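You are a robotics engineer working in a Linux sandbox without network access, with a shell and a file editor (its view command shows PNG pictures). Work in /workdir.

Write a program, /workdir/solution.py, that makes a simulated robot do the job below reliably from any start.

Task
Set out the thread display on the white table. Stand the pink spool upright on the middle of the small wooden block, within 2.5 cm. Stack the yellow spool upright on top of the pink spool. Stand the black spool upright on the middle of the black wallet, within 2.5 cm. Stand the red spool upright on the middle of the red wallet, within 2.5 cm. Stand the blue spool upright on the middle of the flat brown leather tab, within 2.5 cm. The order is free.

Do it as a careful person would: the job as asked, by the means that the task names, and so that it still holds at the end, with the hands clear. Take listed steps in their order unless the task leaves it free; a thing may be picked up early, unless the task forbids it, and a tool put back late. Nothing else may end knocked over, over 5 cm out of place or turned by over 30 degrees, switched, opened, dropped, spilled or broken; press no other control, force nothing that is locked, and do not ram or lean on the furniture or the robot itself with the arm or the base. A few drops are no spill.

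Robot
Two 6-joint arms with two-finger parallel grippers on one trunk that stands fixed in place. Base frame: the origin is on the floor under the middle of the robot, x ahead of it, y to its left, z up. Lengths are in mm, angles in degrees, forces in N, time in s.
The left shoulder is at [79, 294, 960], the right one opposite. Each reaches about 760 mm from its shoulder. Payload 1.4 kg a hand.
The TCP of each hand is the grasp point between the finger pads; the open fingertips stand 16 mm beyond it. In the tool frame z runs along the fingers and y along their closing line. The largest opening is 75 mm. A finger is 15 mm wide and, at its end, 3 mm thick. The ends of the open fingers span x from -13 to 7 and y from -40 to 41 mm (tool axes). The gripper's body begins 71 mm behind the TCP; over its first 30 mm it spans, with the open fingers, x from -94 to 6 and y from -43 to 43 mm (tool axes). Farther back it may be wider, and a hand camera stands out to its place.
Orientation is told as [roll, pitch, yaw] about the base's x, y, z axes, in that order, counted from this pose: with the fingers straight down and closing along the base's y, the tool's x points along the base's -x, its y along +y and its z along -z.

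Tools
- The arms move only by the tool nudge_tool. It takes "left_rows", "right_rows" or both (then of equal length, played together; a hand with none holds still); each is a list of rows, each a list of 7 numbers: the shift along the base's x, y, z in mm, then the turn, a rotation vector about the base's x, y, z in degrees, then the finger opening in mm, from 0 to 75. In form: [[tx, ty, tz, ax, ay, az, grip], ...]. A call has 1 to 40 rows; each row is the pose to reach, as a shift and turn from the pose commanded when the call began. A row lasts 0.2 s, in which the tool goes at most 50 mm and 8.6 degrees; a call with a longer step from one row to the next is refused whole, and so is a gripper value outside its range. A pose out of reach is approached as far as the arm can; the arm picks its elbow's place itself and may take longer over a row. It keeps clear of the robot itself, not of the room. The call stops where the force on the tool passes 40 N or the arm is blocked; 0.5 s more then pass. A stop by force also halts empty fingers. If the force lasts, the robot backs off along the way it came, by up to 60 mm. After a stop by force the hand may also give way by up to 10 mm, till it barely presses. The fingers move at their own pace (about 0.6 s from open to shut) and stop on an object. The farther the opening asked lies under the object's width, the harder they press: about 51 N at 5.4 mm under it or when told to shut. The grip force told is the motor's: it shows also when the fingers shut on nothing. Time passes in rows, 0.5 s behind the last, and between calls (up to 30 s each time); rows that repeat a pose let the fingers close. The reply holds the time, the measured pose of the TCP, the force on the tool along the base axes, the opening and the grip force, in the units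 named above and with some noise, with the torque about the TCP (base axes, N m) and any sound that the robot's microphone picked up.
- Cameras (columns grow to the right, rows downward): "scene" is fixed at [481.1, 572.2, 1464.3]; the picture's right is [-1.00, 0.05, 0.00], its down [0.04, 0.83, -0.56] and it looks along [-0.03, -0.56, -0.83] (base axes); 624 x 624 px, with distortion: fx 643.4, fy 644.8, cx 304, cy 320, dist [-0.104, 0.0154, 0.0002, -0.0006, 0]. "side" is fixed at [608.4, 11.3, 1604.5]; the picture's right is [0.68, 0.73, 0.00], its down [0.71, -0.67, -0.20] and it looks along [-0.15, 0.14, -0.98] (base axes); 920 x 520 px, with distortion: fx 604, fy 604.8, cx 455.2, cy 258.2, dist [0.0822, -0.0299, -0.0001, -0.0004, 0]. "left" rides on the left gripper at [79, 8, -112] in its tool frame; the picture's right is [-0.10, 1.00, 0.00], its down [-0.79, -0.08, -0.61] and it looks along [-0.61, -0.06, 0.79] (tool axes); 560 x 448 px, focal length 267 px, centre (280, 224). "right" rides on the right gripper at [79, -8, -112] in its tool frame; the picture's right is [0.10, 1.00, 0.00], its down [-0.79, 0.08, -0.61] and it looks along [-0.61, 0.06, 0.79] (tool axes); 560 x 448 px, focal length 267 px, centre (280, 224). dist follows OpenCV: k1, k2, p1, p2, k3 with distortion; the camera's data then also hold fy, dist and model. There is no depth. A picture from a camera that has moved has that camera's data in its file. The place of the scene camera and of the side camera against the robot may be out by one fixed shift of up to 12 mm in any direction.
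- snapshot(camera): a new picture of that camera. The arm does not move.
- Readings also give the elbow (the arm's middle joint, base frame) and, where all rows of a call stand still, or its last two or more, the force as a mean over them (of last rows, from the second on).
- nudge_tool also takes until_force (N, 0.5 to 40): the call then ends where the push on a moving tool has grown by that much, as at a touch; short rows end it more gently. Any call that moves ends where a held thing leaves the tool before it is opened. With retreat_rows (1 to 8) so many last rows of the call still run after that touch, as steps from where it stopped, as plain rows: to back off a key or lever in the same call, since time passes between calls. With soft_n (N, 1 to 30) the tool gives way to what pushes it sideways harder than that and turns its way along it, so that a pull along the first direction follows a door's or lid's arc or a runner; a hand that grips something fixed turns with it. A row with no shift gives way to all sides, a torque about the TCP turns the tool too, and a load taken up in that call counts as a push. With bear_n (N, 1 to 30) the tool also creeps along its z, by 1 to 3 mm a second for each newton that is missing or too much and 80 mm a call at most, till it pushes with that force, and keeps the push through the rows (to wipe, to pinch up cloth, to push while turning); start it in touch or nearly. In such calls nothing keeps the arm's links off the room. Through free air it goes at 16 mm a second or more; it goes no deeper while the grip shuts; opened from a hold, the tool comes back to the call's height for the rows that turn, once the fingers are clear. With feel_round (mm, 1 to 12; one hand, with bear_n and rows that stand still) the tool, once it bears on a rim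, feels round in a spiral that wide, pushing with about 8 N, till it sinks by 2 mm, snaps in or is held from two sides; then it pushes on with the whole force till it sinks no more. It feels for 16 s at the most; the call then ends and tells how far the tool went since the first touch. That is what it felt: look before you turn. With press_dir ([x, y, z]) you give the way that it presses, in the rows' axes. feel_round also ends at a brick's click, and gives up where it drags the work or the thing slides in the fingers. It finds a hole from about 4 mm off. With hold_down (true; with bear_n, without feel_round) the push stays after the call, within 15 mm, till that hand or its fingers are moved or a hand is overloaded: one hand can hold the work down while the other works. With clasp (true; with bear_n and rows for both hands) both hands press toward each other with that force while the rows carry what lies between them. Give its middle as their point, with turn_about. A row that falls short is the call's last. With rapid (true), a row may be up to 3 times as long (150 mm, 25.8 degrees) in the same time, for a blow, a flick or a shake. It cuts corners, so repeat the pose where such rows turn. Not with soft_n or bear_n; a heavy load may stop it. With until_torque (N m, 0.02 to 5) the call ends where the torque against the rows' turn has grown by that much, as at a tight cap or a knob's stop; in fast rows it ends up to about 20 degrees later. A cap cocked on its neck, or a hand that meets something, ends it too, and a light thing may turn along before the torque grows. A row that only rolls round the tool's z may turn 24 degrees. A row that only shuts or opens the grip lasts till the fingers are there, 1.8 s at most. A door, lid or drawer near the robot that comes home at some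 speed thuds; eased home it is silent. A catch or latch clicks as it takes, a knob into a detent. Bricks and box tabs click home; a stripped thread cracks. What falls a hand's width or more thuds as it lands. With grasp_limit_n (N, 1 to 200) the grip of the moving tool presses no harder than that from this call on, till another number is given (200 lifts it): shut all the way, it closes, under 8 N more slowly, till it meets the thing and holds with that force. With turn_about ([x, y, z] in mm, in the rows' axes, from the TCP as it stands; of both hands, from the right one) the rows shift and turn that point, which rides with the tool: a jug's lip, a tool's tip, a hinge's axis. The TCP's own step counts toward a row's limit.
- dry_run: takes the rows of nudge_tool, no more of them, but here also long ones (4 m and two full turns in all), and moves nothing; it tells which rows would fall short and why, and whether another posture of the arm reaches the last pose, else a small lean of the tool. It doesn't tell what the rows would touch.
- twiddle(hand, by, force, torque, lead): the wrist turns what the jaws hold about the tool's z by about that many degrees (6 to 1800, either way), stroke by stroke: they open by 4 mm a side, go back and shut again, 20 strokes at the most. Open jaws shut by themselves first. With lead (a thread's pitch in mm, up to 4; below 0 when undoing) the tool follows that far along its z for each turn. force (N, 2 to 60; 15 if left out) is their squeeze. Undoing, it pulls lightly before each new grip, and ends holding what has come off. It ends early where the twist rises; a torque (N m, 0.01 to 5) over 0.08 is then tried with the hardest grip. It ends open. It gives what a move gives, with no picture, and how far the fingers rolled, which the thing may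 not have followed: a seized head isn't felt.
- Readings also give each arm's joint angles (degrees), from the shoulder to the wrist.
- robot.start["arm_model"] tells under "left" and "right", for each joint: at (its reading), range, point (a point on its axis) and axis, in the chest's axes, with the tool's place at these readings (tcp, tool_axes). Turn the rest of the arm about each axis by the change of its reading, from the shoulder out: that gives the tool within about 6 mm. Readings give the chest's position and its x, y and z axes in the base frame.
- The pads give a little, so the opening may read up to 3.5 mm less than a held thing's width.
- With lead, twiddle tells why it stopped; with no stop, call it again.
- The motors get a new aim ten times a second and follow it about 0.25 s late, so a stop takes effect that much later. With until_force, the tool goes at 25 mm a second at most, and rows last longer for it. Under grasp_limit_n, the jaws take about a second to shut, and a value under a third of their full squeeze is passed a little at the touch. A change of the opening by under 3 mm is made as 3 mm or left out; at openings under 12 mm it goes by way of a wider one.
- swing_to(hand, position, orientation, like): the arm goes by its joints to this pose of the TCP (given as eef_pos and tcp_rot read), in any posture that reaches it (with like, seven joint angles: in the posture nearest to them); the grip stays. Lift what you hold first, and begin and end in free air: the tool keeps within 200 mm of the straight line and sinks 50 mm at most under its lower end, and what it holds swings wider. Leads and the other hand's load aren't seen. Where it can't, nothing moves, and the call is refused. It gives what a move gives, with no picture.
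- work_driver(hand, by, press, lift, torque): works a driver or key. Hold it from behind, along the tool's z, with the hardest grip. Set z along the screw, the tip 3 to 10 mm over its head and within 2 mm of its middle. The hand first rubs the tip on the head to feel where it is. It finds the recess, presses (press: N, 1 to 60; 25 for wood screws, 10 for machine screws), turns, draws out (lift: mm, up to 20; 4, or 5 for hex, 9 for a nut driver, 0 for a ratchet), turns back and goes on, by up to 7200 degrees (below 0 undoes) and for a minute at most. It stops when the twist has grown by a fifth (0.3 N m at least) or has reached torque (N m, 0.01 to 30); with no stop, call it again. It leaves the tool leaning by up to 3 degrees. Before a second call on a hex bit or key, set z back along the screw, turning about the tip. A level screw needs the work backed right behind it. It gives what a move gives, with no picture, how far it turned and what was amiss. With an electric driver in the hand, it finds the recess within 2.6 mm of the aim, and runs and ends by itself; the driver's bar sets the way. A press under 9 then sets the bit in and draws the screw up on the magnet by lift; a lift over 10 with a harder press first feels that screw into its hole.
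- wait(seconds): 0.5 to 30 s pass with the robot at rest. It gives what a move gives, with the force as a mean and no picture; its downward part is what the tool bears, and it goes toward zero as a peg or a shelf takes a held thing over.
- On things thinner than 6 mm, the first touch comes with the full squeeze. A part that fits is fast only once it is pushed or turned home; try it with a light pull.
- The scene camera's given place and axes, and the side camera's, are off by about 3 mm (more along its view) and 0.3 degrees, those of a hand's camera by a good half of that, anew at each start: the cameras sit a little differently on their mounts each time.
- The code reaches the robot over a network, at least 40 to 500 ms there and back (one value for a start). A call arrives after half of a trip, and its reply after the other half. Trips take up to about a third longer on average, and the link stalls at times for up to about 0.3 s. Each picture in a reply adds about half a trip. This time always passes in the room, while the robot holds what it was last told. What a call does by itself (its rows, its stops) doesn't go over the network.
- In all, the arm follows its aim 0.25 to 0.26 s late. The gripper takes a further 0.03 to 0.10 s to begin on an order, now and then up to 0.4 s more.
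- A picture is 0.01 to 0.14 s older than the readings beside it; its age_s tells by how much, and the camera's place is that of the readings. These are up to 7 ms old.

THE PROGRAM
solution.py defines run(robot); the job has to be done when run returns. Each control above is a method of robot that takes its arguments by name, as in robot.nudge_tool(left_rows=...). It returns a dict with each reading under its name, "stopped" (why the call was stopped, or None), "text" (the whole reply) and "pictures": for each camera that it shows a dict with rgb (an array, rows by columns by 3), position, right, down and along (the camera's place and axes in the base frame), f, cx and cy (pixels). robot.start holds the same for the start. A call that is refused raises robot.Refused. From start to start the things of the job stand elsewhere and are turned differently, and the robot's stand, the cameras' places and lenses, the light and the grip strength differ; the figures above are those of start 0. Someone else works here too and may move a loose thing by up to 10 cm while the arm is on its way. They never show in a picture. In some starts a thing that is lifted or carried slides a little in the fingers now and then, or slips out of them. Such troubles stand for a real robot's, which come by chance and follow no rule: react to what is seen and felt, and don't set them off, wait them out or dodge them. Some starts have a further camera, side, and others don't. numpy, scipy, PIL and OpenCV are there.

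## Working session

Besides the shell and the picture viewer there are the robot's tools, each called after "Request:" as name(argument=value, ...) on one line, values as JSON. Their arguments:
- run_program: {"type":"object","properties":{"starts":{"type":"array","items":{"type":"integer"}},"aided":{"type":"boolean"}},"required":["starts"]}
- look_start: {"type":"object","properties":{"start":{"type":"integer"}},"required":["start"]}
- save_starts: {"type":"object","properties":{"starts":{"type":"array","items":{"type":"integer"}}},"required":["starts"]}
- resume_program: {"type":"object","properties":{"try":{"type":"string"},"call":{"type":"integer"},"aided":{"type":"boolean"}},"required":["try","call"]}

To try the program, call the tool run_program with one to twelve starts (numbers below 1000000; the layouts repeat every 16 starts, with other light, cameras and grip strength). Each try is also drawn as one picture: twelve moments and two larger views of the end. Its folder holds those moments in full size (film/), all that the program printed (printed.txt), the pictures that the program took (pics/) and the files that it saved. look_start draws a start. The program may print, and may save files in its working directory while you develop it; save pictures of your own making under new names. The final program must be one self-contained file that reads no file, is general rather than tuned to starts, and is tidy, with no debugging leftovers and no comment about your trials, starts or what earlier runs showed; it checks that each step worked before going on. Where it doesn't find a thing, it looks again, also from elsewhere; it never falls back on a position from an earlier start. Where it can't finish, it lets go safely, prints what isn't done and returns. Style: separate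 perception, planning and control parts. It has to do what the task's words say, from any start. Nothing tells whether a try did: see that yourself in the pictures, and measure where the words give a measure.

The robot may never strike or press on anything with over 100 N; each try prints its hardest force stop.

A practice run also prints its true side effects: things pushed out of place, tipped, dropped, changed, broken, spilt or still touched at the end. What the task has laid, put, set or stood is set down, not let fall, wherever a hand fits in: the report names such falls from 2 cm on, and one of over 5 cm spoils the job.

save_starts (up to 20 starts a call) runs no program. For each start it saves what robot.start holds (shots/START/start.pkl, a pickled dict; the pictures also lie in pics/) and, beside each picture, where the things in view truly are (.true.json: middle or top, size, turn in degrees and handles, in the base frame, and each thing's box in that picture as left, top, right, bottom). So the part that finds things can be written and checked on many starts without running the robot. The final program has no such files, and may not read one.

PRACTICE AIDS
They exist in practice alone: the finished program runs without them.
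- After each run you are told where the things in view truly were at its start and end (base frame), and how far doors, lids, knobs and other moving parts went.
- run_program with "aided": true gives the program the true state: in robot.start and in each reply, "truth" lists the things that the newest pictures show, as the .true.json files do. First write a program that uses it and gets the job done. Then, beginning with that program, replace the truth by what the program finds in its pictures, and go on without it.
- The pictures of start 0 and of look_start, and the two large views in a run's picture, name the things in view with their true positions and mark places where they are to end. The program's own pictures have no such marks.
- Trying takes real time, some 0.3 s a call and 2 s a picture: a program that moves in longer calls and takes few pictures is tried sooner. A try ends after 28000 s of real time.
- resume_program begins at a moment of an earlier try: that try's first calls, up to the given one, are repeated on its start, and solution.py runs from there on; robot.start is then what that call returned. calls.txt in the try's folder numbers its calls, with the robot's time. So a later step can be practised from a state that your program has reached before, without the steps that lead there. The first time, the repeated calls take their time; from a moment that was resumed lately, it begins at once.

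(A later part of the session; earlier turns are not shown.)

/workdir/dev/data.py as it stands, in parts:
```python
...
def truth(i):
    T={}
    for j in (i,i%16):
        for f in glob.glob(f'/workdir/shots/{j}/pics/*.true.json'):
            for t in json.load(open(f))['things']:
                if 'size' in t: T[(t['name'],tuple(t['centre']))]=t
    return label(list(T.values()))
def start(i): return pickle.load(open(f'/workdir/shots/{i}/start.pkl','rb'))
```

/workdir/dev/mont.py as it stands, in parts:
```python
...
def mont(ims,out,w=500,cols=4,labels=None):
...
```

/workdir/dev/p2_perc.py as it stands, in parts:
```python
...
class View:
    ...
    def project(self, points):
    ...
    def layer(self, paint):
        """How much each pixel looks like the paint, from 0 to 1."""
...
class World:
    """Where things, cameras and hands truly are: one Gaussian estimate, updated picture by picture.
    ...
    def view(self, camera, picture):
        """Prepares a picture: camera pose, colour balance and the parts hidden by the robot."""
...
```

```bash
cd /workdir; cat dev/t1.py; cat dev/data.py; cat dev/mont.py; cat solution.py
```

```text
import sys,time,pickle,importlib,numpy as np,cv2
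src=open('p1_base.py').read()+open('p2_perc.py').read()
open('/tmp/perc_only.py','w').write(src); sys.path.insert(0,'/tmp')
from perc_only import *
import data
from mont import mont
NAME={'block':'wooden block','tab':'leather tab',**{c:c+' spool' for c in ['blue','yellow','pink','red','black']}}
np.set_printoptions(suppress=True,precision=1,linewidth=200)
ims=[]
drop=sys.argv[1].split(',') 
for i in map(int,sys.argv[2:]):
    st=data.start(i)
    for d in drop: st['pictures'].pop(d,None)
    t=time.time();w=World(st);views=[w.view(c,p) for c,p in sorted(st['pictures'].items(),key=lambda x:x[0] in SIDES)]
    w.survey(views);tr={NAME.get(k,k):v for k,v in data.truth(i).items()}
    e={k:(w.pose(k)[:2,3]-v['centre'][:2]) for k,v in tr.items() if k in w.anchors};m=np.median(list(e.values()),0)
    print(i,'%.1fs'%(time.time()-t),'table',w.mean[0].round(1),'shift',m,'worst',max((np.linalg.norm(v-m).round(1),k) for k,v in e.items()),'missing',[k for k in tr if k not in e],[k for k in e if tilt(w.pose(k))>.1])
    print('     ',' | '.join(k[:7]+' '+' '.join('%d/%d'%tuple(int(9.99*max(0,x)) for x in w.match(v,k,w.pose(k))) for v in views) for k in e))
    c=w.clutter;im=np.dstack([(c.inland>0)*120,(c.gaps==0)*255,(c.gaps==0)*0]).astype(np.uint8)
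    for k,p in w.poses().items():
        fill_hull(tmp:=np.zeros(im.shape[:2],np.uint8),((place_points(p,SHAPES[k].hull)[:,:2]-WORK_AREA[0])/4)[:,::-1]);im[tmp>0]=(0,0,255)
    ims.append(im)
mont(ims,'/tmp/m.png',390,5)
import numpy as np, pickle, json, glob
def label(things):
    """true things -> dict by task name"""
    blk=[t for t in things if 'block' in t['name']][0]
    o=np.array(blk['centre'][:2])-[600,270]
    out={'block':blk}
    sp=[t for t in things if 'spool' in t['name']]
    from scipy.optimize import linear_sum_assignment as lsa
    def asg(L,names,pts):
        if not L: return
        C=np.array([[np.sum((np.array(t['centre'][:2])-o-p)**2) for p in pts] for t in L])
        for i,j in zip(*lsa(C)): out[names[j]]=L[i]
    asg(sp,['blue','yellow','pink','red','black'],np.array([(470,-20),(470,70),(470,170),(570,-15),(580,110)]))
    asg([t for t in things if 'wallet' in t['name']],['red wallet','black wallet'],np.array([(720,-20),(720,110)]))
    out['tab']=[t for t in things if 'tab' in t['name']][0]
    return out
def truth(i):
    T={}
    for j in (i,i%16):
        for f in glob.glob(f'/workdir/shots/{j}/pics/*.true.json'):
            for t in json.load(open(f))['things']:
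                if 'size' in t: T[(t['name'],tuple(t['centre']))]=t
    return label(list(T.values()))
def start(i): return pickle.load(open(f'/workdir/shots/{i}/start.pkl','rb'))
import sys,cv2,numpy as np
def mont(ims,out,w=500,cols=4,labels=None):
    L=[]
    h=max(int(round(i.shape[0]*w/i.shape[1])) for i in ims)
    for k,im in enumerate(ims):
        im=cv2.resize(im,(w,int(round(im.shape[0]*w/im.shape[1]))),interpolation=cv2.INTER_AREA if im.shape[1]>w else cv2.INTER_CUBIC)
        im=cv2.copyMakeBorder(im,0,h-im.shape[0],0,0,cv2.BORDER_CONSTANT)
        if labels: cv2.putText(im,str(labels[k]),(5,20),0,0.6,(0,255,0),2)
        L.append(im)
    while len(L)%cols: L.append(L[0]*0)
    cv2.imwrite(out,np.vstack([np.hstack(L[k:k+cols]) for k in range(0,len(L),cols)]))
if __name__=='__main__':
    w=int(sys.argv[1]);cols=int(sys.argv[2]);fs=sys.argv[3:]
    mont([cv2.imread(f) for f in fs],'/tmp/m.png',w,cols,[f.split('/')[-1][:-4] for f in fs])
import numpy as np, pickle, time
from scipy.spatial.transform import Rotation as Rot
R0=np.diag([-1.,1,-1])
def toolR(pitch,yaw):
    return Rot.from_euler('xyz',[0,-pitch,yaw],degrees=True).as_matrix()@R0
def run(robot):
    log=[]
    st={'r':robot.start}
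    T=robot.start['truth']
    def pose(side):
        r=st['r']; return np.array(r[side+'_eef_pos']),Rot.from_euler('xyz',r[side+'_tcp_rot'],degrees=True).as_matrix()@R0
    cmd={s:(pose(s)[0],R0) for s in ('left','right')}
    def go(side,p,R,grip=75,step=35,cams=None):
        p=np.array(p,float)
        p0,Rr=cmd[side]
        d=p-p0; w=Rot.from_matrix(R@Rr.T).as_rotvec(degrees=True)
        n=int(max(1,np.ceil(np.linalg.norm(d)/step),np.ceil(np.linalg.norm(w)/6)))
        rows=[[*map(float,d*k/n),*map(float,w*k/n),grip] for k in range(1,n+1)]
        rows+=[rows[-1]]
        r=robot.nudge_tool(**{side+'_rows':rows})
        cmd[side]=(p,R); st['r']=r; r['cmd']=(side,p,R)
        for c in ([side] if cams is None else cams):
            s=robot.snapshot(camera=c); r['pictures'].update(s['pictures']); r['truth']=s['truth']
        log.append(r)
        pp,RR=pose(side)
        if 0: print(side,'t',r['clock'],'cmd',p,'err',(pp-p).round(1),Rot.from_matrix(RR@R.T).as_rotvec(degrees=True).round(1),'F',r[side+'_ft_force'],r['stopped'],r[side+'_grip_width'])
        return r
    things=T if isinstance(T,list) else T['things']
    blk=np.array([t['centre'] for t in things if 'block' in t['name']][0])
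    o=blk-[600,270,695]
    sp=np.array([t['centre'] for t in things if 'spool' in t['name']])
    def near(p):
        p=np.array(p)+o[:2]; return sp[np.argmin(np.linalg.norm(sp[:,:2]-p,axis=1))]
    blue,yel,pink,red,black=[near(p) for p in [(470,-20),(470,70),(470,170),(570,-15),(580,110)]]
    def az(side,p): return np.degrees(np.arctan2(p[1]-(300 if side=='left' else -300),p[0]-60))
    def app(side,p,pitch,back,dz=0,**k):
        R=toolR(pitch,az(side,p)); return go(side,np.array(p)+[0,0,14+dz]-back*R[:,2],R,**k)
    go('right',(300,-280,950),toolR(0,0),cams=[])
    go('left',(380,200,900),toolR(10,-20),cams=[])
    R=toolR(40,az('left',pink)); p=pink+[0,0,14]-70*R[:,2]
    go('left',p,R)
    lat=R[:,1]; fw=np.cross(lat,[0,0,1])
    for d in (lat,np.array([0,0,1.]),fw):
        for k in (3,6,9,12,15,12,9,6,3,0,-3,0):
            go('left',p+d*k,R)
    for k in (2,4,2,0,-2,0):
        go('left',p,R@Rot.from_euler('z',k,degrees=True).as_matrix())
    for k in (2,4,2,0,-2,0):
        go('left',p,R@Rot.from_euler('x',k,degrees=True).as_matrix())
    pickle.dump([robot.start]+log,open('log.pkl','wb'))
```

```bash
cd /workdir; sed -n 283,362p dev/p2_perc.py
```

```text
        offsets, before, after = self._arm_errors(side, self.mean)
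        chain = self.chains[side]
        joints, short = chain.inverse(np.linalg.inv(before) @ poses @ np.linalg.inv(after),
                                      (self.joints[side] if seed is None else seed) + offsets)
        return joints - offsets, short

    def links(self, side, joints):
        """Shoulder, elbow and wrist of an arm."""
        offsets, before, _ = self._arm_errors(side, self.mean)
        return self.chains[side].forward(joints + offsets)[1][..., 1:4, :] + before[:3, 3]

    # ---- the things

    def pose(self, name):
        return displaced(self.anchors[name], self.mean[self.slots[name]])

    def poses(self):
        return {name: self.pose(name) for name in self.anchors}

    def put(self, name, pose, spread):
        """Starts a thing afresh, resting at about this pose."""
        slot = self.slots[name]
        self.anchors[name], self.mean[slot] = pose, 0
        self.covariance[slot], self.covariance[:, slot] = 0, 0
        on_table = place_points(pose, SHAPES[name].hull)[:, 2].min() < 1
        rise, lean = (0.2, 0.2 * DEGREE) if on_table else (1.0, 1.5 * DEGREE)
        self.covariance[slot, slot] = np.square([spread, spread, rise, lean, lean, spread * DEGREE])

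    def forget(self, name):
        self.anchors.pop(name, None)

    def loosen(self, name, spread):
        """Allows that a thing has shifted a little since it was last seen."""
        slot = self.slots[name][[0, 1, 5]]
        self.covariance[slot, slot] += np.square([spread, spread, spread * DEGREE])

    def surface_at(self, point, but=None):
        """The height of, and the thing with, the highest level top over a spot; None is the table."""
        tops = [(0.0, None)]
        for name, pose in self.poses().items():
            shape = SHAPES[name]
            local = place_points(np.linalg.inv(pose), np.array([[*point[:2], middle_of(name, pose)[2]]]))
            if name != but and tilt(pose) < 15 * DEGREE and shape.distance(local)[0] < 0:
                tops.append((pose[2, 3] + shape.height, name))
        return max(tops, key=lambda top: top[0])

    # ---- the pictures

    def view(self, camera, picture):
        """Prepares a picture: camera pose, colour balance and the parts hidden by the robot."""
        view = View(camera, picture)
        if camera in SIDES:
            self._read_arm(camera, view.given @ np.linalg.inv(self.mounts[camera]))
            view.joints = self.joints[camera]
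            moved = np.abs(view.joints - self.last_viewed[camera])
            self.last_viewed[camera] = view.joints
            drift = np.concatenate([np.minimum(0.5 * moved, 0.12 * DEGREE) + 0.006 * moved,
                                    [0.2 + 0.6 * moved.max()] * 3, [0.05 * DEGREE] * 3])
            self.covariance[self.slots[camera], self.slots[camera]] += drift ** 2
        view.pose = self._camera(view, self.mean)
        if camera not in self.whites:
            self.whites[camera] = view.white_level()
        view.balance(self.whites[camera])
        for side in SIDES:
            self._hide_arm(view, side)
        return view

    def _hide_arm(self, view, side):
        tool, parts = self.tool(side), hand_parts(side, self.openings[side])
        own = side == view.camera
        margin = corners(*[[-1.2, 1.2] if own else [-7, 7]] * 3)
        for part in parts[:4] if own else parts:
            view.cover(view.hidden, place_points(tool, (part[:, None] + margin).reshape(-1, 3)))
        if not own:
            links = self.links(side, self.joints[side])
            for ends in (links[:2], links[1:]):
                view.cover(view.hidden, (ends[:, None] + corners(*[[-38, 38]] * 3)).reshape(-1, 3))
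            if side in self.held:
                self._hide_load(view, side)
```

```bash
cd /workdir; ls start0/pics runs runs/003_start0 | head -50; python3 dev/mont.py 700 2 start0/pics/000_scene.png start0/pics/000_side.png start0/pics/000_left.png start0/pics/000_right.png
```

```text
runs:
002_start0
003_start0
003_start5
003_start9
004_start3
004_start9

runs/003_start0:
calls.txt
film
film.png
log.pkl
pics
printed.txt
solution.py

start0/pics:
000_left.json
000_left.png
000_right.json
000_right.png
000_scene.json
000_scene.png
000_side.json
000_side.png
```

View /tmp/m.png

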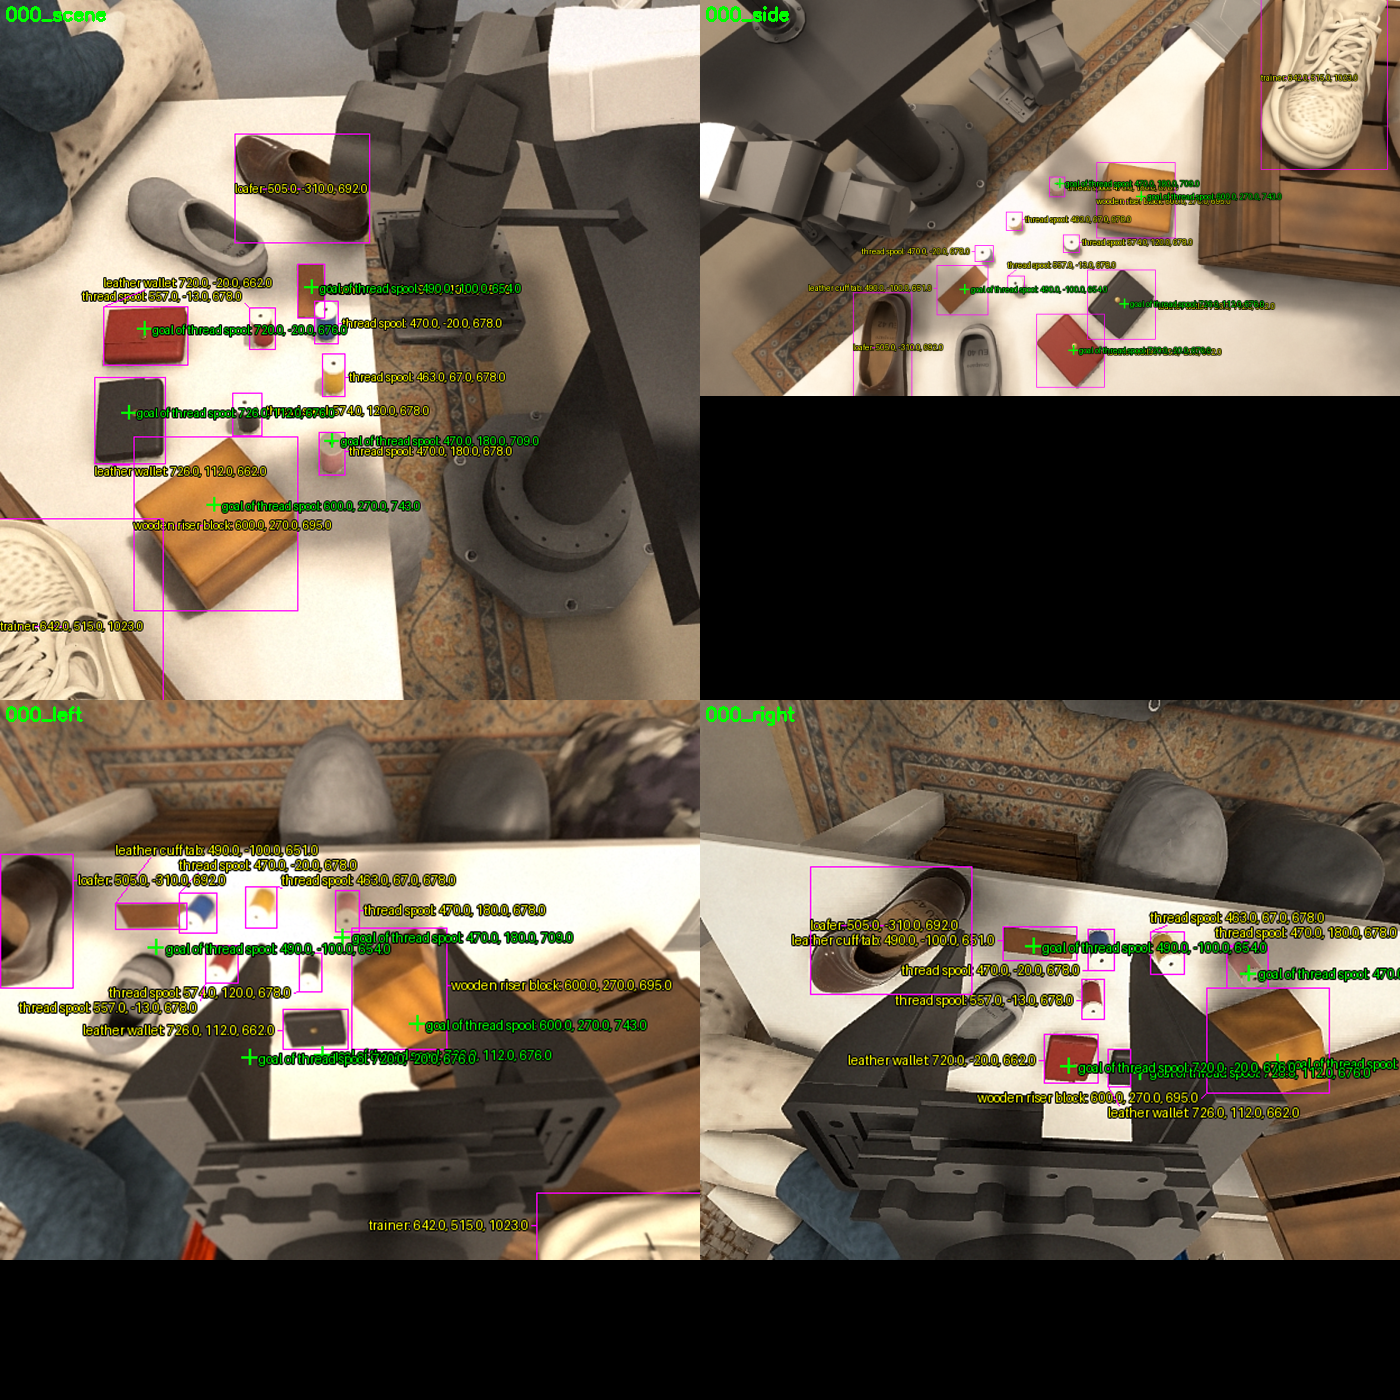

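```bash
cd /workdir/dev; python3 -m cProfile -s cumtime t1.py none 0 2>&1 | head -60
```

```text
0 33.5s table -2.9 shift [  4.3 -10.9] worst (np.float64(199.8), 'red spool') missing [] ['black spool', 'red spool']
      wooden  9/9 8/9 8/7 9/7 | pink sp 9/9 9/5 9/9 9/9 | yellow  8/9 0/9 8/8 7/9 | black s 3/9 8/9 9/7 3/9 | red spo 1/9 5/9 8/9 3/0 | blue sp 8/9 0/9 7/9 8/9 | black w 9/8 9/8 7/2 8/8 | red wal 9/8 9/8 7/9 4/0 | leather 8/9 9/9 9/9 8/8
         10599744 function calls (10583565 primitive calls) in 34.240 seconds

   Ordered by: cumulative time

   ncalls  tottime  percall  cumtime  percall filename:lineno(function)
    512/1    0.005    0.000   34.251   34.251 {built-in method builtins.exec}
        1    0.002    0.002   34.251   34.251 t1.py:1(<module>)
        1    0.000    0.000   33.225   33.225 perc_only.py:776(survey)
       14    0.004    0.000   29.540    2.110 perc_only.py:759(search)
       38    0.188    0.005   27.333    0.719 perc_only.py:711(candidates)
     5686    0.838    0.000   21.783    0.004 perc_only.py:368(match_region)
     5568    0.187    0.000   21.623    0.004 perc_only.py:407(best_shift)
    15282    0.370    0.000   14.729    0.001 perc_only.py:393(mean_over)
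    30564   12.943    0.000   12.943    0.000 {matchTemplate}
     7230    0.172    0.000    5.539    0.001 perc_only.py:358(outline)
        8    0.002    0.000    3.580    0.447 perc_only.py:645(absorb)
   117301    2.405    0.000    3.044    0.000 perc_only.py:283(project)
       16    0.016    0.001    2.999    0.187 perc_only.py:662(_align)
    16391    0.620    0.000    2.525    0.000 perc_only.py:300(at_height)
     1544    0.048    0.000    2.425    0.002 perc_only.py:438(edge_terms)
     4816    0.371    0.000    2.267    0.000 perc_only.py:167(outline)
     2414    0.391    0.000    2.017    0.001 perc_only.py:203(outline)
      476    0.004    0.000    1.998    0.004 perc_only.py:640(match)
     1544    0.268    0.000    1.924    0.001 perc_only.py:415(find_edges)
       71    0.004    0.000    1.816    0.026 __init__.py:1(<module>)
      100    0.015    0.000    1.632    0.016 perc_only.py:448(fit_alone)
    25688    0.442    0.000    1.491    0.000 numeric.py:1556(cross)
    20968    0.341    0.000    1.443    0.000 perc_only.py:387(window)
    71137    0.292    0.000    1.311    0.000 perc_only.py:61(displaced)
     3057    0.009    0.000    1.298    0.000 perc_only.py:756(_rests_at)
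     2327    0.108    0.000    1.288    0.001 perc_only.py:552(surface_at)
    66755    0.065    0.000    1.268    0.000 perc_only.py:529(pose)
    10826    0.039    0.000    1.217    0.000 perc_only.py:532(poses)
    20968    1.102    0.000    1.102    0.000 {warpAffine}
     1042    0.192    0.000    1.063    0.001 perc_only.py:621(hidden_for)
      376    0.033    0.000    1.029    0.003 perc_only.py:606(_camera_slopes)
    77064    0.258    0.000    0.942    0.000 numeric.py:1482(moveaxis)
      312    0.012    0.000    0.908    0.003 perc_only.py:770(_tolerance)
    11372    0.025    0.000    0.907    0.000 perc_only.py:750(_near_level)
   106246    0.782    0.000    0.782    0.000 perc_only.py:41(turn)
    98013    0.302    0.000    0.773    0.000 perc_only.py:50(make_pose)
   216810    0.755    0.000    0.755    0.000 {method 'reduce' of 'numpy.ufunc' objects}
    632/7    0.004    0.000    0.753    0.108 <frozen importlib._bootstrap>:1349(_find_and_load)
    630/7    0.003    0.000    0.753    0.108 <frozen importlib._bootstrap>:1304(_find_and_load_unlocked)
    601/7    0.002    0.000    0.752    0.107 <frozen importlib._bootstrap>:911(_load_unlocked)
    491/7    0.001    0.000    0.752    0.107 <frozen importlib._bootstrap_external>:1017(exec_module)
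  1479/17    0.008    0.000    0.749    0.044 <frozen importlib._bootstrap>:480(_call_with_frames_removed)
    32342    0.112    0.000    0.736    0.000 _stride_tricks_impl.py:481(broadcast_arrays)
   501/44    0.001    0.000    0.592    0.013 {built-in method builtins.__import__}
    57034    0.411    0.000    0.564    0.000 _stride_tricks_impl.py:340(_broadcast_to)
   154133    0.364    0.000    0.559    0.000 numeric.py:1420(normalize_axis_tuple)
    94674    0.456    0.000    0.553    0.000 shape_base.py:380(stack)
     3668    0.010    0.000    0.545    0.000 perc_only.py:601(_camera)
   116918    0.104    0.000    0.543    0.000 fromnumeric.py:51(_wrapfunc)
    21690    0.097    0.000    0.526    0.000 perc_only.py:363(<genexpr>)
    32423    0.332    0.000    0.517    0.000 function_base.py:26(linspace)
     1966    0.013    0.000    0.484    0.000 perc_only.py:509(tool)
    57681    0.258    0.000    0.479    0.000 _linalg.py:2623(norm)
```

```bash
cd /workdir/dev; cat > t2.py <<'EOF'
import sys,time,pickle,importlib,numpy as np,cv2
src=open('p1_base.py').read()+open('p2_perc.py').read()
open('/tmp/perc_only.py','w').write(src); sys.path.insert(0,'/tmp')
from perc_only import *
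import data
from mont import mont
ims=[];labs=[]
for i in (0,3,13,7):
    st=data.start(i);w=World(st);v=w.view('side',st['pictures']['side']);tr=data.truth(i)
    for c in ['blue','yellow','pink','red','black']:
        p=np.array(tr[c]['centre'])-[0,0,650];px=v.project(p).astype(int)
        a=v.raw[px[1]-20:px[1]+20,px[0]-20:px[0]+20,::-1].astype(np.uint8);b=(v.layer(c)[px[1]-20:px[1]+20,px[0]-20:px[0]+20]*255).astype(np.uint8)
        ims.append(cv2.resize(np.hstack([a,np.dstack([b]*3)]),None,fx=4,fy=4,interpolation=cv2.INTER_NEAREST));labs.append(f'{i} {c}')
mont(ims,'/tmp/m.png',320,5,labs)
EOF
python3 t2.py
```

```text
(no output)
```

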